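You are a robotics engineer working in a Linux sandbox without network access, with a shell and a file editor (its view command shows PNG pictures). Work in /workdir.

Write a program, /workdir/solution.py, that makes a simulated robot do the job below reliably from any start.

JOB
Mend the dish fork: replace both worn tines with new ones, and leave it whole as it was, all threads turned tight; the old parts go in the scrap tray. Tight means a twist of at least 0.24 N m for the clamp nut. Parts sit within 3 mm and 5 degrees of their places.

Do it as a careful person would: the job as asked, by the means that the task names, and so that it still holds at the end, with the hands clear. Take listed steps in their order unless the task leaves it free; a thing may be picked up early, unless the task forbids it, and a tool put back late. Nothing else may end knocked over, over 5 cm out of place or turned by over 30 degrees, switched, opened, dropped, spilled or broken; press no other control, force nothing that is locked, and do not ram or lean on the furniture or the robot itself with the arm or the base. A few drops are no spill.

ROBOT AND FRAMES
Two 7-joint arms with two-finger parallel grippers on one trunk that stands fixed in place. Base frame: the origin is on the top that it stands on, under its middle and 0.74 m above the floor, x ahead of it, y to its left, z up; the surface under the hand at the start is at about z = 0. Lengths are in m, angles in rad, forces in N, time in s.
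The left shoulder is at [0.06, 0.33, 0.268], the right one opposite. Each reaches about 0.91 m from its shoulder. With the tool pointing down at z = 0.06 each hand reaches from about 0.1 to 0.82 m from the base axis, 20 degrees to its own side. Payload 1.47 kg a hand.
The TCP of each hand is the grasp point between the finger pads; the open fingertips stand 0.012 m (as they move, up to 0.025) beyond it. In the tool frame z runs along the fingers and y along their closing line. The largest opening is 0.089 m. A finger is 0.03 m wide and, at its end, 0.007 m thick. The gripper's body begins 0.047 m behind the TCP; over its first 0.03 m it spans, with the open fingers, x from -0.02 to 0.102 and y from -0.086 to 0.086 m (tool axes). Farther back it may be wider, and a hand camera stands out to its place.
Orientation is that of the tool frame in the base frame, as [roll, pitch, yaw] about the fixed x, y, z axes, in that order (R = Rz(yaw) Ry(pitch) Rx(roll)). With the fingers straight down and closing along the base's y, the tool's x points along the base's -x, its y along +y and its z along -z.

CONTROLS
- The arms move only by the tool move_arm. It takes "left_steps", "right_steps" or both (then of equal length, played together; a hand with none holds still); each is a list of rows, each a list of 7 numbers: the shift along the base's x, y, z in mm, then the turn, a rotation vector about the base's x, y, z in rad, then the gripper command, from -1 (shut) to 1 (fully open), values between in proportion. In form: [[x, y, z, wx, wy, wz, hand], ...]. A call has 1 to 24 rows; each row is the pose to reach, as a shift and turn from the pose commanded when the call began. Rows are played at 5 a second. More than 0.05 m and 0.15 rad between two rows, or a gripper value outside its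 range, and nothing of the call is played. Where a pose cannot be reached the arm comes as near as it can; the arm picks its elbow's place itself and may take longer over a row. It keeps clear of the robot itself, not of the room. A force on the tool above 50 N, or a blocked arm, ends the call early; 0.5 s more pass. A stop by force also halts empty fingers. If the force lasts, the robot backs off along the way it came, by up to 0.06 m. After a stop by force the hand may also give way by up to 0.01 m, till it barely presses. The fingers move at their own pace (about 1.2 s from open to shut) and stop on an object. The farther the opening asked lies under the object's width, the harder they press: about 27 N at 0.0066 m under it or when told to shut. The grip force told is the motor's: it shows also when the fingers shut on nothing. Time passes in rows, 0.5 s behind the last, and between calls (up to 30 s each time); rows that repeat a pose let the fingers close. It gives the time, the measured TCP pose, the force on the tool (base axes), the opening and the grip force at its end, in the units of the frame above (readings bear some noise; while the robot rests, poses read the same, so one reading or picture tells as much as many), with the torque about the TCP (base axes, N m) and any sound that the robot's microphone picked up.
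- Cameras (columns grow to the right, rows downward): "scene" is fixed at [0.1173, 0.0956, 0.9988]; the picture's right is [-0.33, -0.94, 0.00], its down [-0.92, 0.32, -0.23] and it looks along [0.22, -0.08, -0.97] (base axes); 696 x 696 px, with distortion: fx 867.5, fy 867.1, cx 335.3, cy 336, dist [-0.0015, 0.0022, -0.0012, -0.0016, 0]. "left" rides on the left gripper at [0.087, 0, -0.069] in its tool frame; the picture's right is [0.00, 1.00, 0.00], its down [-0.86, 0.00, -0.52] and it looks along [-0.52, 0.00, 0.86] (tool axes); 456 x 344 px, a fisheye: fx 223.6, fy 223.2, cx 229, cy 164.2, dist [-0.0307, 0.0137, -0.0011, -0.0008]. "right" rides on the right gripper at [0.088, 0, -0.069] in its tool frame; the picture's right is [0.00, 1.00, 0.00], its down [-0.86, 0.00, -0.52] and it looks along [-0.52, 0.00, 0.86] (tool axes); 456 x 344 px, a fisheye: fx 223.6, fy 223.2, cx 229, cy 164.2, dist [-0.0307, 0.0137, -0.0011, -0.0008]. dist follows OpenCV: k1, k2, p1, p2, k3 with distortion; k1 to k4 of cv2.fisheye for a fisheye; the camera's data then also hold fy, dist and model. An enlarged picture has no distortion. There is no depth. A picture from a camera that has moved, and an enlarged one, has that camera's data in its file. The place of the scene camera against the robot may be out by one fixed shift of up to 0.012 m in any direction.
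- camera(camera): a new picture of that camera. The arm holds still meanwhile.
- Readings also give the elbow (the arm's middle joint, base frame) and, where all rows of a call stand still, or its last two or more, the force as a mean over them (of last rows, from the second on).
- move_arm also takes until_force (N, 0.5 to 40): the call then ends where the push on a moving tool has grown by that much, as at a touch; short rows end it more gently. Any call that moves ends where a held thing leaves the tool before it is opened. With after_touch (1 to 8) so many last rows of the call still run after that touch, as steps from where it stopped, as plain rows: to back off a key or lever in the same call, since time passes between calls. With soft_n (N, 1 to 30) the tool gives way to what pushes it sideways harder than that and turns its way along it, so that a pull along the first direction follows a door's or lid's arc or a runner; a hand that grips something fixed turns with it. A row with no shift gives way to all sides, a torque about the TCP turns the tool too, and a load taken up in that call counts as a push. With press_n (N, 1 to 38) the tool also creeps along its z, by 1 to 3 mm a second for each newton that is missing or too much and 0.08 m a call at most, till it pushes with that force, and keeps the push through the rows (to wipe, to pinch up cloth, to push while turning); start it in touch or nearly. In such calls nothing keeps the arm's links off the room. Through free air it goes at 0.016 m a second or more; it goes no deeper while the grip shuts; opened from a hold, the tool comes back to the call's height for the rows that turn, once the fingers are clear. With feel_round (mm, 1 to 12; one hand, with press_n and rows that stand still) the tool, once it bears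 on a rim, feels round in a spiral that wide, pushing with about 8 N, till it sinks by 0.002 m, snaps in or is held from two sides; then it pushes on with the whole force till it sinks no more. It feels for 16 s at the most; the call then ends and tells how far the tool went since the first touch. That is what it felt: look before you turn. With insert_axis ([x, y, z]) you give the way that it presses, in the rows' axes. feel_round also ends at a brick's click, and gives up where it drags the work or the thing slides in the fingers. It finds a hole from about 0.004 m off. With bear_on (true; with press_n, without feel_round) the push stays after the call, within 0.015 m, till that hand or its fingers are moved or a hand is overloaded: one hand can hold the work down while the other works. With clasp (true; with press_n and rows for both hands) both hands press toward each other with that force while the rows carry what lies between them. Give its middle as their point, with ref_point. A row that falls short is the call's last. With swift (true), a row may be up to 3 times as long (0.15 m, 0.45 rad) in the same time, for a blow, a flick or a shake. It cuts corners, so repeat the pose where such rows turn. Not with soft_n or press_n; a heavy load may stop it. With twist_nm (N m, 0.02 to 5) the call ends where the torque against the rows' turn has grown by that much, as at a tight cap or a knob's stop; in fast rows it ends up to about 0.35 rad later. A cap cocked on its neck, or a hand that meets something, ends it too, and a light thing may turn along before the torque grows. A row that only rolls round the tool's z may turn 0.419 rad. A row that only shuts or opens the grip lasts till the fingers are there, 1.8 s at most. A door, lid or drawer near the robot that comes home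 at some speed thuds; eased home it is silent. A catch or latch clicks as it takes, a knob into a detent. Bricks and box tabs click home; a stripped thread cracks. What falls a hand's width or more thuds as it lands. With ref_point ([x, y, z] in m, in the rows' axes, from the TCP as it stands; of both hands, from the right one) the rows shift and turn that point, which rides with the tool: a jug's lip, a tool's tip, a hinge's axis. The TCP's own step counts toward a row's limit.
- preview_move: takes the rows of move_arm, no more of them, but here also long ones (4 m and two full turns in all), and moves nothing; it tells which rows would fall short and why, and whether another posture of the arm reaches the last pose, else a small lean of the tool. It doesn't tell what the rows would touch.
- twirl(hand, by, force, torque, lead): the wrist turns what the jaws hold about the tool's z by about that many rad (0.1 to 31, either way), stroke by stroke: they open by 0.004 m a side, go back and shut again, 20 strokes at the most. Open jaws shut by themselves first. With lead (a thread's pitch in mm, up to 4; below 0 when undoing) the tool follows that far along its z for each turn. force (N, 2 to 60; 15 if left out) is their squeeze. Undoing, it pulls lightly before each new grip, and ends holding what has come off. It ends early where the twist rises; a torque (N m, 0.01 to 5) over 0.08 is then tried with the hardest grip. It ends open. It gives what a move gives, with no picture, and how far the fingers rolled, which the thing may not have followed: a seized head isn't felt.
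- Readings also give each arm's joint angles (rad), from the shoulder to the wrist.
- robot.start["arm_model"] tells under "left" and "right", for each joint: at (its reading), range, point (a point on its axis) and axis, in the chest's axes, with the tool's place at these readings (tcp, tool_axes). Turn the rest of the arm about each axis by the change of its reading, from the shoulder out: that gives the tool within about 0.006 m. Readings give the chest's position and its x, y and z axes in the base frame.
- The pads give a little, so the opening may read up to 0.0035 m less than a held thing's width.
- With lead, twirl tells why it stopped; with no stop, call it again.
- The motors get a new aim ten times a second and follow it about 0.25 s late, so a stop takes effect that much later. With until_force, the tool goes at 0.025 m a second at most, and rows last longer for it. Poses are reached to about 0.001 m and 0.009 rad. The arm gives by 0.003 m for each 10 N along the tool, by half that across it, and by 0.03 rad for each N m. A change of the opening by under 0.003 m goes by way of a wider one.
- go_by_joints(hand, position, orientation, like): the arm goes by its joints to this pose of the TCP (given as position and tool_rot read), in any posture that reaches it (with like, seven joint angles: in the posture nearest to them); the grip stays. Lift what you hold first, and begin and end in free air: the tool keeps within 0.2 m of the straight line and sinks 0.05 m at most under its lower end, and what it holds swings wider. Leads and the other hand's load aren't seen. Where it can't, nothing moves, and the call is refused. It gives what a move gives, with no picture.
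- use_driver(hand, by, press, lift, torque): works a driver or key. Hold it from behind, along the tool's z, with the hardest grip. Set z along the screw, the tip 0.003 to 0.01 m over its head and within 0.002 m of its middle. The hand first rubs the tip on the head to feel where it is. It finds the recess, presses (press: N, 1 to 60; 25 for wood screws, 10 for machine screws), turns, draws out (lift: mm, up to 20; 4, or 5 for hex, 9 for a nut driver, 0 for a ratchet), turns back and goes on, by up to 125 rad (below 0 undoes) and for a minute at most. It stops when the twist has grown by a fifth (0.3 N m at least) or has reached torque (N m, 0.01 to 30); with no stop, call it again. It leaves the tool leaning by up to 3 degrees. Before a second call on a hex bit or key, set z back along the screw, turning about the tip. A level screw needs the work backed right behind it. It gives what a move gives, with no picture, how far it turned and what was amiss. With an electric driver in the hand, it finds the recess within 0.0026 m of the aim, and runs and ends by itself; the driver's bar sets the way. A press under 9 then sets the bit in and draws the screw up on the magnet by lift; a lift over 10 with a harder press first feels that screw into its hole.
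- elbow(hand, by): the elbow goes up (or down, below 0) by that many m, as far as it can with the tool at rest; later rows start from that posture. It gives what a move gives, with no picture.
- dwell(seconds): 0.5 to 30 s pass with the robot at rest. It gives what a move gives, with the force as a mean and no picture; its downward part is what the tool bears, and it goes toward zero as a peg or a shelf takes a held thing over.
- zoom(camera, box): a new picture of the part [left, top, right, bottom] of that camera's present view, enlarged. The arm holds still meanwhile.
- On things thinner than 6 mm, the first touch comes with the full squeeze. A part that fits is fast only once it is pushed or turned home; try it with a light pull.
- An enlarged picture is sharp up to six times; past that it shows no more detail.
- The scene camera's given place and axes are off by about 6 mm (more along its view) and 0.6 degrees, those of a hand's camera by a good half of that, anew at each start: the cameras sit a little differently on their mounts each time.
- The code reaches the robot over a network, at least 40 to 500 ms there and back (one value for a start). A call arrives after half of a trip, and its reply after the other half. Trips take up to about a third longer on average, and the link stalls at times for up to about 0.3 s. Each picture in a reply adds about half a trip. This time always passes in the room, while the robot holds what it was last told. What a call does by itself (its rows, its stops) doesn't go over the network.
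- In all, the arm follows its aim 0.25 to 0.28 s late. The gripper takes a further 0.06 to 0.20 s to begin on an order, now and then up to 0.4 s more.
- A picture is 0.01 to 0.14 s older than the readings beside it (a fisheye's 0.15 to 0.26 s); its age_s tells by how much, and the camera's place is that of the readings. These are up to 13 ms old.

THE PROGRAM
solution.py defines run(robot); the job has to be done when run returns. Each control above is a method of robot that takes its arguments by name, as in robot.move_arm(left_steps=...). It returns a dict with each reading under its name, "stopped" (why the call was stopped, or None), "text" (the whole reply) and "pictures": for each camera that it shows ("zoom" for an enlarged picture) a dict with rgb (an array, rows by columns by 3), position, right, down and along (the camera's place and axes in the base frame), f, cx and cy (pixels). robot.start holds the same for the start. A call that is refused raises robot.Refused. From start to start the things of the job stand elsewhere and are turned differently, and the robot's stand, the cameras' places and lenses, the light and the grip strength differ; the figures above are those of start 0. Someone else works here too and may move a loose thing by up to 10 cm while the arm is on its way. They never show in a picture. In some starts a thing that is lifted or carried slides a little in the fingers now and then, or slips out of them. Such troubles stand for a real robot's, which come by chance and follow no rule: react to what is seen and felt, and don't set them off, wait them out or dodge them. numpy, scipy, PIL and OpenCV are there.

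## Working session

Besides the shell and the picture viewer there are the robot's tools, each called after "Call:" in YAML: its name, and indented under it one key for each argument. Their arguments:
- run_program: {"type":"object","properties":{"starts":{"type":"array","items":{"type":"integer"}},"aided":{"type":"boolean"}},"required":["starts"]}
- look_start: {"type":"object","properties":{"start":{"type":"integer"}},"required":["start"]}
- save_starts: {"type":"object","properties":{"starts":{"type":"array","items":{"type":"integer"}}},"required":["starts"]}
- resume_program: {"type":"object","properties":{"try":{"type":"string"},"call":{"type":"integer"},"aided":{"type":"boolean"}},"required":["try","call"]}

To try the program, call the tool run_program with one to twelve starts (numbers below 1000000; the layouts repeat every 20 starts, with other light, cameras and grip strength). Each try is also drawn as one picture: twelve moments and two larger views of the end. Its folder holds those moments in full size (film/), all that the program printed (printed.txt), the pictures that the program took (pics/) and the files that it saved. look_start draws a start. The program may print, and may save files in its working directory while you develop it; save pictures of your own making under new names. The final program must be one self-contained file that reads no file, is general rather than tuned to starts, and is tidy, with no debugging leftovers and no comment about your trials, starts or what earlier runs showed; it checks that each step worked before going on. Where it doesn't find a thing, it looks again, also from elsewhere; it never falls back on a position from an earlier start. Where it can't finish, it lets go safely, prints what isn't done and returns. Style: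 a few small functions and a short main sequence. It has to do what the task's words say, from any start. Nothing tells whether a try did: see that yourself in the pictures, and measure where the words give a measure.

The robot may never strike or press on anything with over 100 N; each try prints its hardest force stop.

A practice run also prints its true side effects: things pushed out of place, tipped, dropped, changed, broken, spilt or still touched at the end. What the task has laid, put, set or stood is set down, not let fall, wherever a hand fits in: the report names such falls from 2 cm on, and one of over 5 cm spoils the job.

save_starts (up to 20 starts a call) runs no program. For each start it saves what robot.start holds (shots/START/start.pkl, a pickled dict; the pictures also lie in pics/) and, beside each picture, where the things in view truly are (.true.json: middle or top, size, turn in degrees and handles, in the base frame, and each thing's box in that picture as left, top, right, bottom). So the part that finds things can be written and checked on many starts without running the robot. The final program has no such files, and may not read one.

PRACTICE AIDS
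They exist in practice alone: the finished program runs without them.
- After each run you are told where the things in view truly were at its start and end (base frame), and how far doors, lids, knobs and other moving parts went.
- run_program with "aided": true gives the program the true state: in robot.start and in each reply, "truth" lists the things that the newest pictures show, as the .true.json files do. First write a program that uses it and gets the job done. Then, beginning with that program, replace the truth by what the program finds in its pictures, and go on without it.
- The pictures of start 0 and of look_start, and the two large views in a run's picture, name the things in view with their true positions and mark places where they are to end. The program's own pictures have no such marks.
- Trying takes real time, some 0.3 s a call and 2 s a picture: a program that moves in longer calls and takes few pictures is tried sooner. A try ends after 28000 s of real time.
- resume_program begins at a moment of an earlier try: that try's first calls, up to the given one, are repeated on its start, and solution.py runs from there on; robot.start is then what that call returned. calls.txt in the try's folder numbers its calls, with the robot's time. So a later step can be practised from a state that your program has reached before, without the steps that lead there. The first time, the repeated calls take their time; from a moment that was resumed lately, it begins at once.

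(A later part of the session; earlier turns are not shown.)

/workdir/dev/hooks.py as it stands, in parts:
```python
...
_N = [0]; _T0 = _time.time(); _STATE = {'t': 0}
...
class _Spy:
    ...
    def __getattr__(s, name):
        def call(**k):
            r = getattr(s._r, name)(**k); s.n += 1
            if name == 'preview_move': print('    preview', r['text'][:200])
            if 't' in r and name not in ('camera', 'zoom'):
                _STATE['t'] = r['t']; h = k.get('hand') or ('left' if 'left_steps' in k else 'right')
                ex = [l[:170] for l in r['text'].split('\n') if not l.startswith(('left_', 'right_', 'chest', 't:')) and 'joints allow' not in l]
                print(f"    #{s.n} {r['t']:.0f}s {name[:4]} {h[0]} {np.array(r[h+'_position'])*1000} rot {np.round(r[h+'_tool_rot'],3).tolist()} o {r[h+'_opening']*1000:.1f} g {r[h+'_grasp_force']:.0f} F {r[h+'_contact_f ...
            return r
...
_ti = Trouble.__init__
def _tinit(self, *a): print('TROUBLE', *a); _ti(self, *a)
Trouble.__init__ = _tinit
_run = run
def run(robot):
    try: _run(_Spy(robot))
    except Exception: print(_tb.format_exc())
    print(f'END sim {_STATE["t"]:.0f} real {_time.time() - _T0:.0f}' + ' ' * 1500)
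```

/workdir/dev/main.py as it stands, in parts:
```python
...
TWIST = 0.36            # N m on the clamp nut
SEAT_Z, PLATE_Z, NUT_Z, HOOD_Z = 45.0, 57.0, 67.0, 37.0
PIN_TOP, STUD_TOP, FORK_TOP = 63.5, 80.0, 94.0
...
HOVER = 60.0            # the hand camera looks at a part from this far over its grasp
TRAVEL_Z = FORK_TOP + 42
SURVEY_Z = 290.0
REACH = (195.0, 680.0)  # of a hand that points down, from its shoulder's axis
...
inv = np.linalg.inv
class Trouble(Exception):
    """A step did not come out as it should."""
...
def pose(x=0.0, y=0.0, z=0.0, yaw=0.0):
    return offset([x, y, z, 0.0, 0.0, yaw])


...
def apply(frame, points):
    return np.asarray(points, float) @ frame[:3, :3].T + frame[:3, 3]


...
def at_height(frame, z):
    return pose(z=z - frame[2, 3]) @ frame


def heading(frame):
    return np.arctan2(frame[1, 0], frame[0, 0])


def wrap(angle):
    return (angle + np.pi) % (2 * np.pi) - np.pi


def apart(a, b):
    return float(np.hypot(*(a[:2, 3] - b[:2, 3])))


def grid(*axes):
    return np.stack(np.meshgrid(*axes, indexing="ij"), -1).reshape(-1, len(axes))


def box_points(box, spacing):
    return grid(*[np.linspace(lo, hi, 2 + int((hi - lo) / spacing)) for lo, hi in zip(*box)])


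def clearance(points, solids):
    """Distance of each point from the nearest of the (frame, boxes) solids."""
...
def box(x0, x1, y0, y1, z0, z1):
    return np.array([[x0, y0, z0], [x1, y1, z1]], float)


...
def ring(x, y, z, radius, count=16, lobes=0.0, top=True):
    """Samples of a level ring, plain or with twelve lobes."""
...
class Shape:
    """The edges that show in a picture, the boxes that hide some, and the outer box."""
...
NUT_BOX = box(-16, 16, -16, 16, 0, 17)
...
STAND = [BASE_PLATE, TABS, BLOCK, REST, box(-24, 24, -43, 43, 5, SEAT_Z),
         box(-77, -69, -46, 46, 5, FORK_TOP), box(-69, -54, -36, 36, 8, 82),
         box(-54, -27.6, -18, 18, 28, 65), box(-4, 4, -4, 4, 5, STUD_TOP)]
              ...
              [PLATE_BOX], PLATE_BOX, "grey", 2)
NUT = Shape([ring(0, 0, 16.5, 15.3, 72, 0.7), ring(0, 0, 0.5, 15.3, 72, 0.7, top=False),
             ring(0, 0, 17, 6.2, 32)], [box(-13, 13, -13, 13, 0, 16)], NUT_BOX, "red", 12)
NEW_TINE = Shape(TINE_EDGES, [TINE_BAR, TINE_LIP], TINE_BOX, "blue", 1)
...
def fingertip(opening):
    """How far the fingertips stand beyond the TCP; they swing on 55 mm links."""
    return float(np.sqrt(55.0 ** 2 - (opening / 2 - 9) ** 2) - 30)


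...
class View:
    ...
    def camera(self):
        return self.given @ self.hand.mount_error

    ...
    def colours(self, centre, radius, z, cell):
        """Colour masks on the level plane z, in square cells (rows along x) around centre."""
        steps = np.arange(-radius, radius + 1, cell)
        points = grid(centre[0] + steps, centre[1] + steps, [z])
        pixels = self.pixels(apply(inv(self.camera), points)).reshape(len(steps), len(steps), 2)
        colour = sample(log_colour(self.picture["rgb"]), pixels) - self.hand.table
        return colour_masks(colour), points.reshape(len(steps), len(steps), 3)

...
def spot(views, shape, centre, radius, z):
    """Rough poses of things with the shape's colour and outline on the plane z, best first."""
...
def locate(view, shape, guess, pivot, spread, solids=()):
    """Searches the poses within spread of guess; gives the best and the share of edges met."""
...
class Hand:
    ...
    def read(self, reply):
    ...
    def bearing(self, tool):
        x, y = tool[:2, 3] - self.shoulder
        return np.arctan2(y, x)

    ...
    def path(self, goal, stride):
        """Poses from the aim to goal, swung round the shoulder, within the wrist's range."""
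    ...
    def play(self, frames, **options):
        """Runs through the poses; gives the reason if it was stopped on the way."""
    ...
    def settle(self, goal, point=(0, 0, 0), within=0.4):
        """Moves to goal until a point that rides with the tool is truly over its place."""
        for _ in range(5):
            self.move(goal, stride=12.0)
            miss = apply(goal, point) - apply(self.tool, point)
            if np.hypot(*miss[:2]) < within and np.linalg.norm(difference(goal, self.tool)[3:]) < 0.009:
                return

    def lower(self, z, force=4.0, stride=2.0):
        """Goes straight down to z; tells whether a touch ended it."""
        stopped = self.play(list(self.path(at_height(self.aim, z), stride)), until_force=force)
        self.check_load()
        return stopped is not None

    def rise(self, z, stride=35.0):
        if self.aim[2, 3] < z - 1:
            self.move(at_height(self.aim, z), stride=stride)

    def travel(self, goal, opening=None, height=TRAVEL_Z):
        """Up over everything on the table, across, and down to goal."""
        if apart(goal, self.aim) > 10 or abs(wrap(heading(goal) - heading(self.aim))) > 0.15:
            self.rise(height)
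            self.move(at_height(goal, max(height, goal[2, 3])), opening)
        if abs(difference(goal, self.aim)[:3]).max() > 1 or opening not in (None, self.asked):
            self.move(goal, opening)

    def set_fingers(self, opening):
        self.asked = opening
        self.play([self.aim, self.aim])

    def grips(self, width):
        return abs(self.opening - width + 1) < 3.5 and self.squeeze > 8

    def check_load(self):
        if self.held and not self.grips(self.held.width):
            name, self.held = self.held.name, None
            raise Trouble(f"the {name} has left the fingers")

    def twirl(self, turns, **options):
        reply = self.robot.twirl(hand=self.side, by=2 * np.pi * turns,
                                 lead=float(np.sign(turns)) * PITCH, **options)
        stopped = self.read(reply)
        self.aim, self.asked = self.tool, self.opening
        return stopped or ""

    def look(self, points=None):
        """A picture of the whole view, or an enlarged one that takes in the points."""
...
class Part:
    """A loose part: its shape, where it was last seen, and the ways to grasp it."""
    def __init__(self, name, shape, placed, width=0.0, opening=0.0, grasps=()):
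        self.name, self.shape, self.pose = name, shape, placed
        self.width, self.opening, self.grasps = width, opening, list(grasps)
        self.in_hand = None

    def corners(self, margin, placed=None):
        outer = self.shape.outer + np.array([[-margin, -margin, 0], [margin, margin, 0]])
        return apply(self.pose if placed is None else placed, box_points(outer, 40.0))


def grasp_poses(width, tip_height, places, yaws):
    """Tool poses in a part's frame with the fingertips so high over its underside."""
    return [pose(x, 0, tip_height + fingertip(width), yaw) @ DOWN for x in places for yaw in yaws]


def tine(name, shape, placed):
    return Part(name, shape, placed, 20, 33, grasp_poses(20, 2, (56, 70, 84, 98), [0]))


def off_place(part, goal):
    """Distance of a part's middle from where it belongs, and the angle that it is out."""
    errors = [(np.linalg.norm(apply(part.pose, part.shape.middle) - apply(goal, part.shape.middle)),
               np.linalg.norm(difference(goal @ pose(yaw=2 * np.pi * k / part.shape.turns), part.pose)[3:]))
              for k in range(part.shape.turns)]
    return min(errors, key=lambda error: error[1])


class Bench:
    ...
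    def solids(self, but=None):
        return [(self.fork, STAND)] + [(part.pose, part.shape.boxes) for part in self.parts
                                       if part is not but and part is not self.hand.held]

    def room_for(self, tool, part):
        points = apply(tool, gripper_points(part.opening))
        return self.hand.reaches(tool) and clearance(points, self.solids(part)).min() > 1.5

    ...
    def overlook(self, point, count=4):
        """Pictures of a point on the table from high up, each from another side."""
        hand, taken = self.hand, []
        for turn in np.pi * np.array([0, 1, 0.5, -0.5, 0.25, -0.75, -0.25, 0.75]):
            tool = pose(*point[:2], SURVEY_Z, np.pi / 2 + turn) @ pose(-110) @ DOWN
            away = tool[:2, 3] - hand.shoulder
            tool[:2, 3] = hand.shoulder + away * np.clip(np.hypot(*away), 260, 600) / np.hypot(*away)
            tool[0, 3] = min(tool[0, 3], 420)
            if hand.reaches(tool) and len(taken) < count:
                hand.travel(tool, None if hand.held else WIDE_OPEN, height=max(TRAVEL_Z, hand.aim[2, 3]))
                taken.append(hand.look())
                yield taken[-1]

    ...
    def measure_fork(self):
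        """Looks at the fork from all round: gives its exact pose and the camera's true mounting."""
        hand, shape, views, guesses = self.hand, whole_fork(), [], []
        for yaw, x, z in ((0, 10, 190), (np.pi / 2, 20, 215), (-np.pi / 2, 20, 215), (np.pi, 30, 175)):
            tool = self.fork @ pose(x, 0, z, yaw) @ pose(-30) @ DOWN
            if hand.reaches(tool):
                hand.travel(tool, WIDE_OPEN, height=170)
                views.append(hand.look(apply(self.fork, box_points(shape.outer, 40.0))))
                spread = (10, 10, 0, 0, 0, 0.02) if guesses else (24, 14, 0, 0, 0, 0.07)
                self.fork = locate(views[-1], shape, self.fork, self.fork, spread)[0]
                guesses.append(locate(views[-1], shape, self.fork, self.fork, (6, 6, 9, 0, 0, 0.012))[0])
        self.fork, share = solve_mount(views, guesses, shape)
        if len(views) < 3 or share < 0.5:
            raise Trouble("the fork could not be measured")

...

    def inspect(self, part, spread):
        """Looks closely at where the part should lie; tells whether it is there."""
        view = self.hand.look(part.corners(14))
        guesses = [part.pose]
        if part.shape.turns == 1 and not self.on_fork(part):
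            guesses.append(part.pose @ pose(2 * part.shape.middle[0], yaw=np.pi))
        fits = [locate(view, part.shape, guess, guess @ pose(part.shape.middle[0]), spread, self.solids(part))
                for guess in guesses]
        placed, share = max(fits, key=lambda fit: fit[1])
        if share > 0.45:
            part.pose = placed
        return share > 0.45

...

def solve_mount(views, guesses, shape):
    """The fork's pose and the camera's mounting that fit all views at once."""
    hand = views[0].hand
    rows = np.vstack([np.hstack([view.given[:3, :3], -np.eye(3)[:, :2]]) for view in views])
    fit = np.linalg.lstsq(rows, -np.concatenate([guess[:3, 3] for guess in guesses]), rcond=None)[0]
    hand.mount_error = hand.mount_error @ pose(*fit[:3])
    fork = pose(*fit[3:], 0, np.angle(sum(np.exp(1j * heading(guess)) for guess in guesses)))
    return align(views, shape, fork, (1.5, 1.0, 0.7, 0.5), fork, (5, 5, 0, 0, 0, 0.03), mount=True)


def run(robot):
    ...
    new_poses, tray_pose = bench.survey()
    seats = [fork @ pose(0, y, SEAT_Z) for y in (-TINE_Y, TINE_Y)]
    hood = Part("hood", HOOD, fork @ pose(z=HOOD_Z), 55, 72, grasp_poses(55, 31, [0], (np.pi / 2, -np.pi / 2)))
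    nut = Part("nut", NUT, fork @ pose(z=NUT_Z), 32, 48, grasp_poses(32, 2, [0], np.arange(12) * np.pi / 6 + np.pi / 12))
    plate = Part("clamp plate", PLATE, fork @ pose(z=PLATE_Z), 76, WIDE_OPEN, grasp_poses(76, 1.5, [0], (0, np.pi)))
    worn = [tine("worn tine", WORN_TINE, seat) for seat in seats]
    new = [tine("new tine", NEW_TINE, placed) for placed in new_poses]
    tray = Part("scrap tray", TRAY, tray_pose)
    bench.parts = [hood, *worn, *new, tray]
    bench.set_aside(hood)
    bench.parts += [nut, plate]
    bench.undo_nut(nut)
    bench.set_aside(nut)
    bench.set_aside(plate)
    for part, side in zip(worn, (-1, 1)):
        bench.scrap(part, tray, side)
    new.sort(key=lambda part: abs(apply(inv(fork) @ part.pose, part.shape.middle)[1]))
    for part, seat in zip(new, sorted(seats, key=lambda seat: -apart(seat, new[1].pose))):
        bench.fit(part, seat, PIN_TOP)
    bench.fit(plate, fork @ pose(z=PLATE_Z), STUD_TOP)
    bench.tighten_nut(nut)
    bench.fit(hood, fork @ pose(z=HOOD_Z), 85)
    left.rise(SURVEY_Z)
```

View /workdir/tmp/a.png

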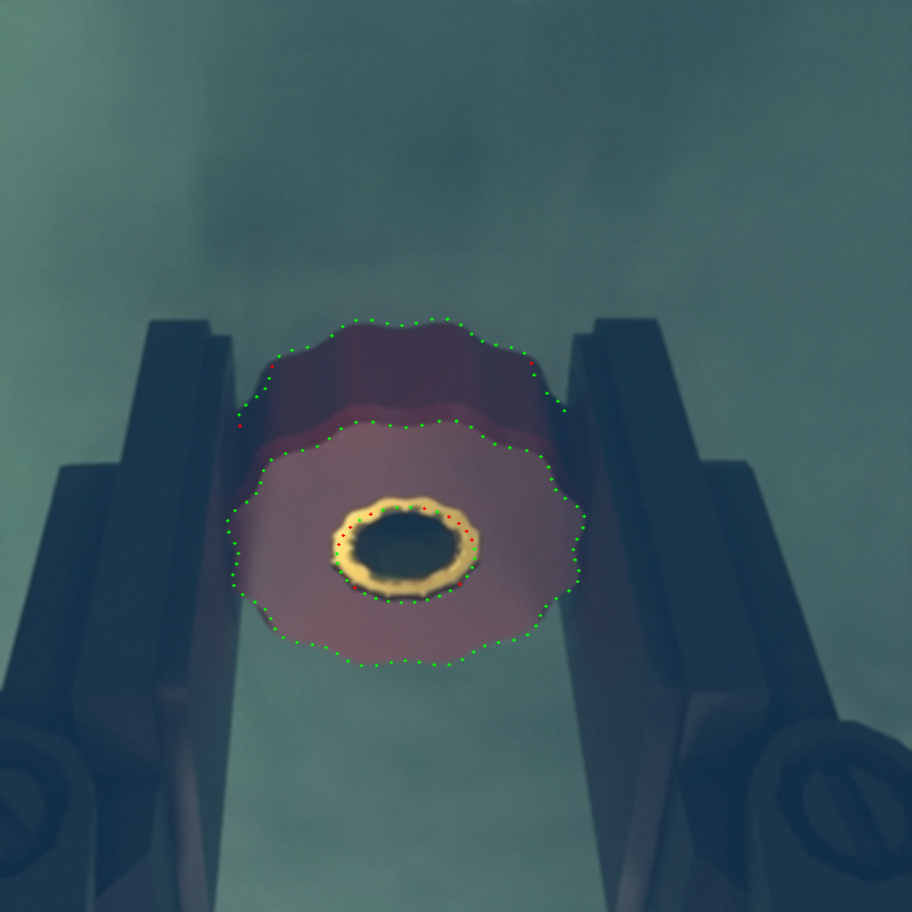

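```bash
cd /workdir; cp dev/main.py dev/main_v1.py; python - <<'EOF'
s=open('dev/main.py').read()
s=s.replace('''NUT = Shape([ring(0, 0, 16.5, 15.3, 72, 0.7), ring(0, 0, 0.5, 15.3, 72, 0.7, top=False),
             ring(0, 0, 17, 6.2, 32)], [box(-13, 13, -13, 13, 0, 16)], NUT_BOX, "red", 12)''',
'''NUT = Shape([ring(0, 0, 16.5, 15.2, 72, 0.6), ring(0, 0, 3.5, 15.2, 72, 0.6, top=False),
             ring(0, 0, 17, 4.7, 32)], [box(-11, 11, -11, 11, 0, 15)], NUT_BOX, "red", 12)''')
s=s.replace("TRAVEL_Z = FORK_TOP + 42\n","TRIES = 6\n")
s=s.replace('''    def travel(self, goal, opening=None, height=TRAVEL_Z):
        """Up over everything on the table, across, and down to goal."""
''','''    def travel(self, goal, opening=None, height=0.0):
        """Up over everything on the table, across, and down to goal."""
        height = max(height, FORK_TOP + 20 + (self.held.in_hand[2, 3] if self.held else 25))
''')
s=s.replace('''        if self.held and not self.grips(self.held.width):
            name, self.held = self.held.name, None
            raise Trouble(f"the {name} has left the fingers")
''','''        part = self.held
        if part and not self.grips(part.width):
            self.held, part.fell_from = None, self.tool @ part.in_hand
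            raise Trouble(f"the {part.name} has left the fingers")

    def get_clear(self):
        self.play(list(self.path(at_height(self.tool, self.tool[2, 3] + 30), 6.0)))
''')
s=s.replace("height=max(TRAVEL_Z, hand.aim[2, 3])","height=hand.aim[2, 3]")
s=s.replace("        self.in_hand = None\n","        self.in_hand = self.fell_from = None\n")
s=s.replace('''    return Part(name, shape, placed, 20, 33, grasp_poses(20, 2, (56, 70, 84, 98), [0]))''',
'''    return Part(name, shape, placed, 20, 33, grasp_poses(20, 1.5, (70, 56, 84, 98), [0])
                + grasp_poses(20, 1.5, (108, 94, 122), [np.pi]))''')
s=s.replace('''((0, 10, 190), (np.pi / 2, 20, 215), (-np.pi / 2, 20, 215), (np.pi, 30, 175))''',
'''((0, 10, 190), (-np.pi / 2, -30, 215), (-np.pi / 2, 110, 215),
                          (np.pi / 2, -30, 215), (np.pi / 2, 110, 215), (np.pi, 30, 175))''')
a=s.index("    def inspect(self, part, spread):"); b=s.index("def solve_mount(")
s=s[:a]+'''    def inspect(self, part, spread, view=None):
        """Looks closely at where the part should lie; tells whether it is there."""
        view = view or self.hand.look(part.corners(14))
        guesses = [part.pose]
        if part.shape.turns == 1:
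            guesses.append(part.pose @ pose(2 * part.shape.middle[0], yaw=np.pi))
        fits = [locate(view, part.shape, guess, guess @ pose(part.shape.middle[0]), spread, self.solids(part))
                for guess in guesses]
        placed, share = max(fits, key=lambda fit: fit[1])
        if share > 0.55:
            part.pose = placed
        return share > 0.55

    def search(self, part):
        """Looks from high up for a part that is no longer where it was."""
        others = [apply(other.pose, other.shape.middle) for other in self.parts
                  if other is not part and other.shape is part.shape]
        centre = apply(part.pose, part.shape.middle)
        for view in self.overlook(centre):
            for placed in spot([view], part.shape, centre, 300, 0):
                if all(np.linalg.norm(apply(placed, part.shape.middle) - other) > 20 for other in others):
                    if part.shape.turns == 2 and np.cos(heading(placed) - heading(part.pose)) < 0:
                        placed = placed @ pose(yaw=np.pi)
                    part.pose = placed
                    return
        raise Trouble(f"the {part.name} was not found")

    def choose_grasp(self, part):
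        usable = [grasp for grasp in part.grasps if self.room_for(part.pose @ grasp, part)]
        if not usable:
            raise Trouble(f"no room to grasp the {part.name}")
        if part.shape.turns == 1:
            return usable[0]
        return min(usable, key=lambda grasp: abs(wrap(
            heading(part.pose @ grasp) - self.hand.bearing(part.pose))))

    def approach(self, part):
        """Hovers over the part's grasp until it is seen to lie right there."""
        turn = np.pi / 12 if part.shape is NUT else 0.07
        for _ in range(6):
            grasp, before = self.choose_grasp(part), part.pose
            self.hand.travel(pose(z=HOVER) @ part.pose @ grasp, part.opening)
            seen = self.inspect(part, (8, 8, 0, 0, 0, turn))
            if not seen and part.fell_from is not None:
                seen = self.inspect(part, (8, 8, 14, 0.2, 0.12, turn))
                if not seen:
                    part.pose = pose(*part.fell_from[:2, 3], 0, heading(part.fell_from))
            part.fell_from = None
            if not seen:
                self.search(part)
            elif apart(before, part.pose) < 12:
                return self.choose_grasp(part)
        raise Trouble(f"the {part.name} could not be pinned down")

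    # ---- handling

    def persist(self, step, *args):
        """Does a step; after a mishap the hand gets clear and the step begins anew."""
        for _ in range(TRIES - 1):
            try:
                return step(*args)
            except Trouble:
                self.hand.get_clear()
        return step(*args)

    def pick(self, part):
        hand = self.hand
        if hand.held is part:
            return
        grasp = self.approach(part)
        tool = part.pose @ grasp
        hand.travel(pose(z=HOVER) @ tool)
        hand.settle(pose(z=20) @ tool, within=0.7)
        if hand.lower(tool[2, 3], force=5, stride=4) and hand.tool[2, 3] > tool[2, 3] + 2:
            raise Trouble(f"the fingers met something on the way to the {part.name}")
        hand.set_fingers(0)
        if not hand.grips(part.width):
            hand.set_fingers(part.opening)
            raise Trouble(f"the fingers missed the {part.name}")
        hand.held, part.in_hand = part, inv(hand.tool) @ part.pose
        hand.rise(tool[2, 3] + 28, stride=4)

    def measure_held(self, part):
        """Sees how the part now lies between the fingers."""
        hand = self.hand
        hand.check_load()
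        guess = hand.tool @ part.in_hand
        view = hand.look(part.corners(14, guess))
        pivot = hand.tool @ pose(z=fingertip(part.width) - 6)
        spread = (10, 1, 6, 0.01, 0.15, np.pi / 12 if part.shape is NUT else 0.012)
        placed, share = locate(view, part.shape, guess, pivot, spread)
        if share < 0.5:
            raise Trouble(f"the {part.name} cannot be made out in the fingers")
        part.in_hand = inv(hand.tool) @ placed

    def tool_for(self, part, goal):
        """The tool pose that brings the held part to goal; the nut may be turned any way."""
        if part.shape is not NUT:
            return goal @ inv(part.in_hand)
        turn = self.hand.bearing(goal) - heading(goal @ inv(part.in_hand))
        return goal @ pose(yaw=turn) @ inv(part.in_hand)

    def line_up(self, part, goal, entry):
        """Carries the held part over goal, to just above the height entry; gives the tool's pose at goal."""
        self.hand.travel(self.tool_for(part, at_height(goal, entry + 22)))
        self.measure_held(part)
        tool = self.tool_for(part, goal)
        self.hand.settle(pose(z=entry + 3 - goal[2, 3]) @ tool, part.in_hand[:3, 3])
        return tool

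    def place(self, part, goal, entry, push=5.0):
        """Sets the held part down at goal, lets go, and looks at how it lies."""
        hand, tool = self.hand, self.line_up(part, goal, entry)
        hand.lower(tool[2, 3] - 2.5 - push / 4, push)
        short = hand.tool[2, 3] - tool[2, 3]
        if short > 2.5:
            raise Trouble(f"the {part.name} stopped {short:.0f} mm short of its place")
        part.pose, hand.held = goal, None
        hand.set_fingers(part.opening)
        hand.rise(hand.aim[2, 3] + HOVER, stride=15)
        if not self.inspect(part, (4, 4, 0, 0, 0, np.pi / 12 if part.shape is NUT else 0.05)):
            raise Trouble(f"the {part.name} does not lie where it was set down")

    def free_place(self, part, grasp):
        """A clear spot of table near the fork, where the part can be set down and taken again."""
        cell, centre = 4.0, self.fork[:2, 3]
        layers = [view.colours(centre, 440, 0, cell) for view in self.overview]
        points = layers[0][1]
        near_known = clearance(points.reshape(-1, 3), [(self.fork, [box(-100, 200, -72, 72, 0, 9)])] + [
            (other.pose, [other.shape.outer]) for other in self.parts]).reshape(points.shape[:2]) < 20
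        clear = np.any([masks["table"] for masks, _ in layers], 0) | near_known
        room = cell * cv2.distanceTransform(np.pad(clear, 1).astype(np.uint8), cv2.DIST_L2, 5)[1:-1, 1:-1]
        outline = box_points(part.shape.outer * [1, 1, 0], 15.0)
        options = []
        for x, y in grid(np.arange(-300, 301, 20), np.arange(-300, 301, 20)):
            goal = pose(centre[0] + x, centre[1] + y, 0, heading(self.fork))
            rows, cols = np.clip((apply(goal, outline)[:, :2] - points[0, 0, :2]) / cell, 0, len(room) - 1).astype(int).T
            if room[rows, cols].min() > 25:
                options.append((np.hypot(x, y) - 2.5 * min(room[rows, cols].min(), 95), goal))
        things = [(self.fork, STAND)] + [(other.pose, [other.shape.outer]) for other in self.parts if other is not part]
        for _, goal in sorted(options, key=lambda option: option[0]):
            if (clearance(apply(goal, outline + [0, 0, 3]), things).min() > 38
                    and self.room_for(self.tool_for(part, goal), part)):
                return goal
        raise Trouble(f"no room to set down the {part.name}")

    def set_aside(self, part):
        self.pick(part)
        self.place(part, self.free_place(part, inv(part.in_hand)), 6)

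    def scrap(self, part, tray, side):
        def bed():
            beds = [tray.pose @ pose(0, 20 * side, 4, yaw) @ pose(-part.shape.middle[0]) for yaw in (0, np.pi)]
            return max(beds, key=lambda bed: np.hypot(*(self.tool_for(part, bed)[:2, 3] - self.hand.shoulder)))

        self.pick(part)
        self.hand.travel(self.tool_for(part, at_height(bed(), 110)))
        if not self.inspect(tray, (12, 12, 0, 0, 0, 0.07)):
            self.search(tray)
            raise Trouble("the scrap tray has been moved")
        self.place(part, bed(), 34)

    def fit(self, part, goal, entry, push=5.0):
        self.pick(part)
        self.place(part, goal, entry, push)
        distance, angle = off_place(part, goal)
        print(part.name, distance, np.degrees(angle))
        if distance > 2.0 or angle > 0.06:
            raise Trouble(f"the {part.name} sits {distance:.1f} mm out of place")

    def undo_nut(self, nut):
        hand = self.hand
        grasp = self.approach(nut)
        tool = pose(*self.fork[:2, 3], nut.pose[2, 3], heading(nut.pose)) @ grasp
        hand.settle(pose(z=20) @ tool)
        hand.settle(tool)
        for attempt in range(5):
            if "come off" in hand.twirl(-4.9, **({"torque": 1.0} if attempt == 0 else {})):
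                hand.asked, hand.held = 0, nut
                nut.in_hand = inv(nut.grasps[0])
                nut.pose = hand.tool @ nut.in_hand
                return
        raise Trouble("the nut did not come off")

    def tighten_nut(self, nut):
        hand, goal = self.hand, self.fork @ pose(z=NUT_Z)
        self.pick(nut)
        tool = self.line_up(nut, goal, STUD_TOP)
        hand.lower(tool[2, 3], stride=1)
        print("nut rests at", hand.tool[2, 3] - tool[2, 3])
        hand.held = None
        for _ in range(5):
            stopped = hand.twirl(4.9, torque=TWIST)
            print(stopped, hand.tool[2, 3] - tool[2, 3])
            if stopped:
                break
        nut.pose = goal
        hand.rise(hand.aim[2, 3] + HOVER, stride=15)
        self.inspect(nut, (1, 1, 8, 0, 0, np.pi / 12))
        print("nut", off_place(nut, goal))


'''+s[b:]
a=s.index("    bench.parts = [hood")
s=s[:a]+'''    bench.parts = [hood, *worn, *new, tray]
    bench.persist(bench.set_aside, hood)
    bench.parts += [nut, plate]
    bench.persist(bench.undo_nut, nut)
    bench.persist(bench.set_aside, nut)
    bench.persist(bench.set_aside, plate)
    for part, side in zip(worn, (-1, 1)):
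        bench.persist(bench.scrap, part, tray, side)
    new.sort(key=lambda part: abs(apply(inv(fork) @ part.pose, part.shape.middle)[1]))
    for part, seat in zip(new, sorted(seats, key=lambda seat: -apart(seat, new[1].pose))):
        bench.persist(bench.fit, part, seat, PIN_TOP)
    bench.persist(bench.fit, plate, fork @ pose(z=PLATE_Z), STUD_TOP)
    bench.persist(bench.tighten_nut, nut)
    bench.persist(bench.fit, hood, fork @ pose(z=HOOD_Z), 85, 22)
    left.rise(SURVEY_Z)
'''
open('dev/main.py','w').write(s)
h=open('dev/hooks.py').read()
h=h.replace("ex = [l[:170] for l","ex = [(l[:170] if name == 'twirl' else l[:75]) for l")
h=h.replace("F {r[h+'_contact_force']} q2,7 {r[h+'_joint angles'][1]:.1f} {r[h+'_joint angles'][6]:.1f} ez {r[h+'_elbow'][2]:.2f}","F {r[h+'_contact_force']} Tz {r[h+'_torque'][2]} q7 {r[h+'_joint angles'][6]:.1f} ez {r[h+'_elbow'][2]:.2f}")
h=h.replace("def _tinit(self, *a): print('TROUBLE', *a); _ti(self, *a)","""def _tinit(self, *a):
    _ti(self, *a)
    if 'out of view' in a[0]: return
    print('TROUBLE', *a); _N[0] += 1
    for c in ('left', 'scene'): cv2.imwrite(f'trouble_{_N[0]:03d}_{c}.png', _STATE['robot'].camera(camera=c)['pictures'][c]['rgb'][:, :, ::-1])""")
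h=h.replace("    try: _run(_Spy(robot))","    _STATE['robot'] = _Spy(robot)\n    try: _run(_STATE['robot'])")
h=h.replace("print(f'END sim {_STATE[\"t\"]:.0f} real {_time.time() - _T0:.0f}' + ' ' * 1500)","print(f'END sim {_STATE[\"t\"]:.0f} real {_time.time() - _T0:.0f}' + ' ' * 2500 + '.')")
open('dev/hooks.py','w').write(h)
EOF
cat dev/main.py dev/hooks.py > solution.py; python -c "import solution"; python -m pyflakes dev/main.py 2>/dev/null
```

```text
(no output)
```

Call:
run_program:
  starts: [0,8,14]

```text
start 0: the program ran to its end; ended at 536 s after 206 calls; force stops 0; side effects: none; picture: runs/012_start0/film.png
truly, at the start (base frame, m): new tine middle [0.381, 0.048, 0.009], turned -82.0 degrees; new tine middle [0.437, 0.018, 0.009], turned 87.0 degrees; fork hood middle [0.296, -0.1, 0.065], turned -90.0 degrees; worn tine middle [0.27, -0.011, 0.053], turned -90.0 degrees; worn tine middle [0.322, -0.011, 0.053], turned -90.0 degrees; scrap tray top [0.356, 0.259, 0.004], turned -86.0 degrees; scrap tray middle [0.356, 0.259, 0.015], turned -86.0 degrees; leaflet middle [0.625, -0.03, 0.133], turned -90.0 degrees
truly, at the end (base frame, m): new tine middle [0.27, -0.01, 0.053], turned -90.0 degrees; new tine middle [0.322, -0.012, 0.053], turned -90.0 degrees; clamp plate middle [0.216, 0.072, 0.005], turned -41.0 degrees; clamp nut middle [0.177, -0.042, 0.009], turned 92.0 degrees; fork hood middle [0.137, -0.141, 0.028], turned -90.0 degrees; worn tine middle [0.355, 0.28, 0.013], turned 4.0 degrees; worn tine middle [0.355, 0.239, 0.013], turned 4.0 degrees; scrap tray top [0.356, 0.259, 0.004], turned -86.0 degrees; number tag middle [0.271, -0.56, 0.024], turned 0.0 degrees; leaflet middle [0.625, -0.03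, 0.133], turned -90.0 degrees; tag holder middle [0.271, -0.56, 0.01], turned -90.0 degrees; thumb nut middle [0.356, -0.51, 0.009], turned 90.0 degrees; tag reader middle [0.356, -0.575, 0.008], turned -86.0 degrees; stop pin middle [0.361, -0.45, 0.011], turned 90.0 degrees; thumb nut middle [0.416, -0.51, 0.009], turned 90.0 degrees; scrap tray middle [0.356, 0.259, 0.015], turned -86.0 degrees
                                                                                                                                                                                                                                                                                                                                                                                                                                                                                                                                                                                                                                                                                                                                                                                                                                                                                                                                                                                                                                                                                                                                                                                                                                                                                                                                                                                                                                                                                                                                                                                                                                                                                                                                                                                                                                                                                                                                                                                                                                                                              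                                                                                                                                                                                                                                                                                                                                                                                                                                                                                                                    .

start 8: the program ran to its end; ended at 756 s after 232 calls; force stops 0; side effects: none; picture: runs/012_start8/film.png
truly, at the start (base frame, m): new tine middle [0.375, 0.275, 0.009], turned -91.0 degrees; new tine middle [0.429, 0.317, 0.009], turned -93.0 degrees; fork hood middle [0.296, 0.2, 0.065], turned -90.0 degrees; worn tine middle [0.27, 0.289, 0.053], turned -90.0 degrees; worn tine middle [0.322, 0.289, 0.053], turned -90.0 degrees; scrap tray top [0.246, 0.57, 0.004], turned -58.0 degrees; leaflet middle [0.603, 0.249, 0.133], turned -94.0 degrees; stop pin middle [0.361, -0.15, 0.011], turned 90.0 degrees; stop pin middle [0.416, -0.15, 0.011], turned 90.0 degrees; scrap tray middle [0.246, 0.57, 0.015], turned -58.0 degrees; thumb nut middle [0.416, -0.21, 0.009], turned 90.0 degrees; thumb nut middle [0.356, -0.21, 0.009], turned 90.0 degrees
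truly, at the end (base frame, m): new tine middle [0.27, 0.29, 0.053], turned -90.0 degrees; new tine middle [0.322, 0.289, 0.053], turned -90.0 degrees; clamp plate middle [0.296, 0.201, 0.062], turned -90.0 degrees; fork hood middle [0.296, 0.2, 0.065], turned -90.0 degrees; worn tine middle [0.236, 0.587, 0.013], turned 32.0 degrees; worn tine middle [0.257, 0.552, 0.013], turned 31.0 degrees; scrap tray top [0.246, 0.57, 0.004], turned -58.0 degrees; lane frame middle [0.301, -0.512, 0.033], turned -90.0 degrees; leaflet middle [0.603, 0.249, 0.133], turned -94.0 degrees; guide rail middle [0.416, -0.52, 0.007], turned -91.0 degrees; lane roller middle [0.366, -0.744, 0.024], turned -90.0 degrees; guide rail middle [0.461, -0.52, 0.007], turned -89.0 degrees; lane roller middle [0.366, -0.786, 0.024], turned -90.0 degrees; number tag middle [0.271, -0.26, 0.024], turned 0.0 degrees; lane roller middle [0.366, -0.828, 0.024], turned -90.0 degrees; tag holder middle [0.271, -0.26, 0.01], turned -90.0 degrees
                                                                                                                                                                                                                                                                                                                                                                                                                                                                                                                                                                                                                                                                                                                                                                                                                                                                                                                                                                                                                                                                                                                                                                                                                                                                                                                                                                                                                             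                                                                                                                                                                                                                                                                                                                                                                                                                                                                                                                                                                                                                                                                                                                                                                                                                                                                                                                                                                                                                                                                                                                                                                     .

start 14: the program ran to its end; ended at 322 s after 87 calls; force stops 0; side effects: df nut is still touched; picture: runs/012_start14/film.png
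truly, at the start (base frame, m): new tine middle [0.108, 0.14, 0.009], turned 113.0 degrees; new tine middle [0.419, 0.138, 0.009], turned -59.0 degrees; fork hood middle [0.296, 0.1, 0.065], turned -90.0 degrees; worn tine middle [0.27, 0.189, 0.053], turned -90.0 degrees; worn tine middle [0.322, 0.189, 0.053], turned -90.0 degrees; scrap tray top [0.341, 0.516, 0.004], turned -106.0 degrees; leaflet middle [0.617, 0.177, 0.133], turned -90.0 degrees; scrap tray middle [0.341, 0.516, 0.015], turned -106.0 degrees; stop pin middle [0.416, -0.25, 0.011], turned 90.0 degrees; stop pin middle [0.361, -0.25, 0.011], turned 90.0 degrees
truly, at the end (base frame, m): new tine middle [0.108, 0.14, 0.009], turned 113.0 degrees; new tine middle [0.419, 0.138, 0.009], turned -59.0 degrees; clamp plate middle [0.296, 0.1, 0.062], turned -90.0 degrees; clamp nut middle [0.176, 0.158, 0.051], turned 78.0 degrees; fork hood middle [0.357, 0.34, 0.028], turned -90.0 degrees; worn tine middle [0.27, 0.189, 0.053], turned -90.0 degrees; worn tine middle [0.322, 0.189, 0.053], turned -90.0 degrees; scrap tray top [0.341, 0.516, 0.004], turned -106.0 degrees; lane frame middle [0.301, -0.612, 0.033], turned -90.0 degrees; number tag middle [0.271, -0.36, 0.024], turned 0.0 degrees; guide rail middle [0.416, -0.62, 0.007], turned -91.0 degrees; tag holder middle [0.271, -0.36, 0.01], turned -90.0 degrees; tag reader middle [0.356, -0.375, 0.008], turned -86.0 degrees; scrap tray middle [0.341, 0.516, 0.015], turned -106.0 degrees; guide rail middle [0.461, -0.62, 0.007], turned -89.0 degrees; stop bar middle [0.441, -0.4, 0.006], turned -2.0 degrees
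                                                                                                                                                                                                                                                                                                                                                                                                                                                                                                                                                                                                                                                                                                                                                                                                                                                                                                                                                                                                                                                                                                                                                                                                                                                                                                                                                                                                                                                                                                                                                                                                                                                                                                                                                                                                                                                                                                                                                                                                                                                                                                                                                                                                                                                                                                                                                                                                                                                                                                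                                                                                                  .
```

```bash
cd /workdir; for s in 0 8 14; do echo == $s; grep -E "TROUBLE|MOUNT|END|heard|^(new|clamp|hood|nut)|Error" runs/012_start$s/printed.txt | cut -c1-230; done; grep -n -A40 "^tighten_nut" runs/012_start8/printed.txt | cut -c1-330
```

```text
== 0
  MOUNT [-3.6  -2.64 -3.37 -1.95  1.98  1.65] fork (296.2,-99.9,0.0 yaw 90.1 tilt 0.0) 0.61
    #26 65s move l [ 296.2 -100.   117.4] rot [-3.14, -0.002, 0.0] o 55.1 g 26 F [-0.4, 0.6, -0.1] Tz -0.01 q7 1.1 ez 0.54  ['heard: pop']
new tine 0.37847490655963256 0.08366613469826564
new tine 0.16904969612670664 0.011449524937310235
TROUBLE the left hand did not arrive (None)
TROUBLE the left hand did not arrive (None)
TROUBLE the left hand did not arrive (None)
TROUBLE the left hand did not arrive (None)
TROUBLE the left hand did not arrive (None)
    #203 533s move l [205.9  65.  145.7] rot [3.14, -0.002, -1.566] o 43.4 g 1 F [0.3, 0.2, -1.0] Tz 0.01 q7 -1.4 ez 0.35  ['heard: thud', 'stopped in row 11 (left hand): the held thing left the tool; the commanded ']
TROUBLE the clamp plate has left the fingers
END sim 535 real 723                                                                                                                                                                                                                  
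== 8
  MOUNT [1.73 0.52 7.52 2.38 1.91 5.98] fork (295.6,199.5,0.0 yaw 90.0 tilt 0.0) 0.61
    #27 71s move l [294.6 199.9 117.6] rot [-3.14, 0.002, 0.0] o 55.0 g 20 F [-0.3, -0.2, 0.0] Tz 0.01 q7 0.3 ez 0.54  ['heard: pop']
new tine 0.5658302348262756 0.003843244835122694
new tine 0.9631284120713187 0.25312454364717935
TROUBLE the clamp plate has left the fingers
clamp plate 1.1605105168708405 0.00338671120945224
nut rests at 13.622983537825888
nut (np.float64(8.442744379175789), np.float64(0.2508411853347019))
    #229 752s move l [296.6 200.1  93.8] rot [3.13, 0.011, 0.009] o 72.3 g 0 F [-0.7, -0.4, -0.1] Tz 0.05 q7 0.5 ez 0.55  ['heard: snap']
hood 1.0551827031712215 0.26659042565998736
END sim 756 real 908                                                                                                                                                                                                                  
== 14
  MOUNT [  1.31   0.72   8.2   -4.91 -12.39   0.34] fork (295.4,100.2,0.0 yaw 90.0 tilt 0.0) 0.6
    #28 72s move l [294.6 100.7  89.9] rot [3.14, -0.002, 0.0] o 55.5 g 28 F [0.1, -0.4, 0.7] Tz 0.03 q7 0.5 ez 0.56  ['heard: pop']
TROUBLE the nut stopped 11 mm short of its place
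TROUBLE the left hand did not arrive (None)
TROUBLE the left hand did not arrive (None)
TROUBLE the left hand did not arrive (None)
TROUBLE the left hand did not arrive (None)
TROUBLE the left hand did not arrive (None)
END sim 322 real 404                                                                                                                                                                                                                  
240:tighten_nut nut [sim 509 real 643]
241-pick nut [sim 509 real 643]
242-    #194 511s move l [296.1 200.6 139. ] rot [-3.138, -0.002, -1.569] o 89.0 g 0 F [0.1, 1.0, -0.9] Tz 0.02 q7 -1.1 ez 0.54  
243-    #195 515s move l [337.  439.8 138.9] rot [3.14, -0.003, 0.373] o 48.4 g 0 F [-0.2, -0.1, -0.3] Tz -0.01 q7 0.0 ez 0.55  
244-    #196 516s move l [336.8 438.9  86.6] rot [3.14, -0.003, 0.372] o 48.4 g 0 F [-0.1, 0.1, -0.9] Tz -0.03 q7 0.0 ez 0.57  
245-  fit 47 NUT (336.8,440.1,0.0 yaw 96.2 tilt 0.0) share 0.72 d [ 0.15 -0.04  0.    0.    0.    0.01] cpu 0.3
246-    #198 519s move l [336.2 439.9  46.6] rot [3.14, -0.003, 0.372] o 48.4 g 0 F [0.1, -1.2, -0.2] Tz -0.02 q7 -0.0 ez 0.57  
247-    #199 521s move l [336.5 440.1  26.4] rot [3.14, -0.003, 0.372] o 48.4 g 0 F [0.1, 0.0, 0.5] Tz 0.04 q7 -0.0 ez 0.57 {'until_force': 5} 
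248-    #200 522s move l [336.3 440.2  26.4] rot [-3.138, -0.002, 0.374] o 30.8 g 20 F [0.0, -0.1, 0.2] Tz 0.02 q7 0.0 ez 0.57  
249-    #201 525s move l [336.5 440.6  54.6] rot [-3.138, -0.002, 0.374] o 30.8 g 20 F [0.3, 0.0, -0.1] Tz 0.01 q7 0.0 ez 0.56  
250-    #202 526s move l [336.7 440.6 140.1] rot [-3.138, -0.002, 0.375] o 30.8 g 19 F [0.2, -1.1, -1.0] Tz 0.0 q7 0.0 ez 0.55  
251-    #203 529s move l [294.5 198.8 140.5] rot [-3.138, 0.002, -0.511] o 30.8 g 20 F [0.8, 0.2, 0.4] Tz 0.0 q7 -0.2 ez 0.54  
252-    #204 530s move l [295.4 200.2 128.5] rot [-3.138, 0.002, -0.51] o 30.8 g 20 F [0.7, -0.2, -1.0] Tz -0.01 q7 -0.2 ez 0.54  
253-  fit 48 NUT (294.9,199.6,102.8 yaw 45.3 tilt 0.7) share 0.79 d [-0.62 -0.26  0.73  0.05  0.45 -0.34] cpu 0.5
254-    #206 532s move l [295.5 200.2 108.5] rot [-3.135, -0.012, -0.51] o 30.8 g 20 F [0.4, 0.5, -0.5] Tz -0.05 q7 -0.2 ez 0.54  
255-    #207 534s move l [296.  200.3 106.3] rot [-3.135, -0.012, -0.51] o 30.8 g 20 F [-0.8, 0.2, 1.2] Tz 0.03 q7 -0.2 ez 0.54 {'until_force': 4.0} ['stopped in row 5 (left hand): the force on the tool changed by as much as w']
256-nut rests at 13.622983537825888
257-    #208 600s twir l [295.6 200.7 102.6] rot [-3.133, 0.012, 2.28] o 46.6 g 0 F [0.5, 0.4, 0.1] Tz -0.01 q7 -3.1 ez 0.52 {'by': 30.787608005179976, 'lead': 1.25, 'torque': 0.36} ['fingers rolled: 19.199', 'strokes: 7']
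258- 9.922983537825871
259-    #209 662s twir l [296.2 199.9 100.1] rot [-3.129, 0.002, 2.274] o 47.1 g 0 F [-0.1, 0.3, 0.5] Tz -0.03 q7 -3.1 ez 0.52 {'by': 30.787608005179976, 'lead': 1.25, 'torque': 0.36} ['fingers rolled: 15.708', 'strokes: 6']
260- 7.422983537825871
261-    #210 719s twir l [296.1 200.6  97.8] rot [3.135, 0.005, 0.337] o 47.1 g 0 F [0.0, -0.5, 0.5] Tz -0.03 q7 0.7 ez 0.55 {'by': 30.787608005179976, 'lead': 1.25, 'torque': 0.36} ['fingers rolled: 6.754', 'strokes: 6', 'stopped: the twist at the wrist rose to the torque asked for']
262-the twist at the wrist rose to the torque asked for 5.122983537825874
263-    #211 721s move l [295.7 200.3 158.4] rot [3.135, 0.005, 0.339] o 47.1 g 0 F [0.2, -0.5, -0.6] Tz -0.02 q7 0.7 ez 0.53  
264-  fit 49 NUT (299.6,200.7,74.3 yaw 105.6 tilt 0.0) share 0.80 d [ 4.01  1.16  7.34  0.    0.   15.63] cpu 0.4
265-nut (np.float64(8.442744379175789), np.float64(0.2508411853347019))
266-fit hood [sim 721 real 873]
267-pick hood [sim 721 real 873]
268-    #213 724s move l [137.4 139.2 138.3] rot [-3.141, 0.003, -0.003] o 71.8 g 0 F [0.9, 0.1, 0.5] Tz 0.0 q7 0.9 ez 0.47  
269-    #214 725s move l [136.8 139.8 112.5] rot [-3.141, 0.005, -0.003] o 71.8 g 0 F [1.3, 0.0, 0.0] Tz -0.02 q7 0.9 ez 0.48  
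270-  fit 50 HOOD (136.5,139.5,0.0 yaw 89.8 tilt 0.0) share 0.83 d [ 0.19 -0.06  0.    0.    0.    0.01] cpu 0.3
271-    #216 727s move l [135.8 140.2  73.4] rot [3.136, 0.002, -0.003] o 71.8 g 0 F [-0.8, 0.2, 0.7] Tz 0.01 q7 0.9 ez 0.50  
272-    #217 728s move l [136.1 138.9  73.2] rot [3.14, -0.007, -0.004] o 71.8 g 0 F [-0.5, -0.2, 0.7] Tz 0.01 q7 0.9 ez 0.51  
273-    #218 729s move l [136.1 139.   73.1] rot [3.14, -0.007, -0.004] o 71.8 g 0 F [-0.2, 0.2, 0.2] Tz 0.0 q7 0.9 ez 0.51  
274-    #219 731s move l [136.5 139.3  53.1] rot [3.14, -0.005, -0.003] o 71.8 g 0 F [0.4, -0.2, 1.1] Tz -0.02 q7 0.9 ez 0.53 {'until_force': 5} 
275-    #220 733s move l [136.6 139.6  52.9] rot [-3.14, 0.002, -0.004] o 55.5 g 20 F [-0.9, -0.3, 0.4] Tz 0.0 q7 0.9 ez 0.53  
276-    #221 736s move l [136.3 139.4  80.6] rot [-3.14, 0.002, -0.004] o 55.5 g 20 F [-0.2, -0.4, -1.0] Tz -0.01 q7 0.9 ez 0.50  
277-place hood [sim 736 real 886]
278-    #222 737s move l [136.7 139.7 166.6] rot [-3.14, 0.002, -0.004] o 55.5 g 20 F [0.1, -0.1, -0.2] Tz 0.03 q7 0.9 ez 0.46  
279-    #223 740s move l [295.3 199.6 167.2] rot [-3.138, 0.002, -0.004] o 55.5 g 20 F [-0.3, -1.1, 0.6] Tz 0.01 q7 0.5 ez 0.53  
280-    #224 741s move l [295.4 198.6 160.2] rot [-3.14, 0.002, -0.004] o 55.5 g 20 F [-0.5, 0.7, 0.2] Tz -0.02 q7 0.5 ez 0.53  
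```

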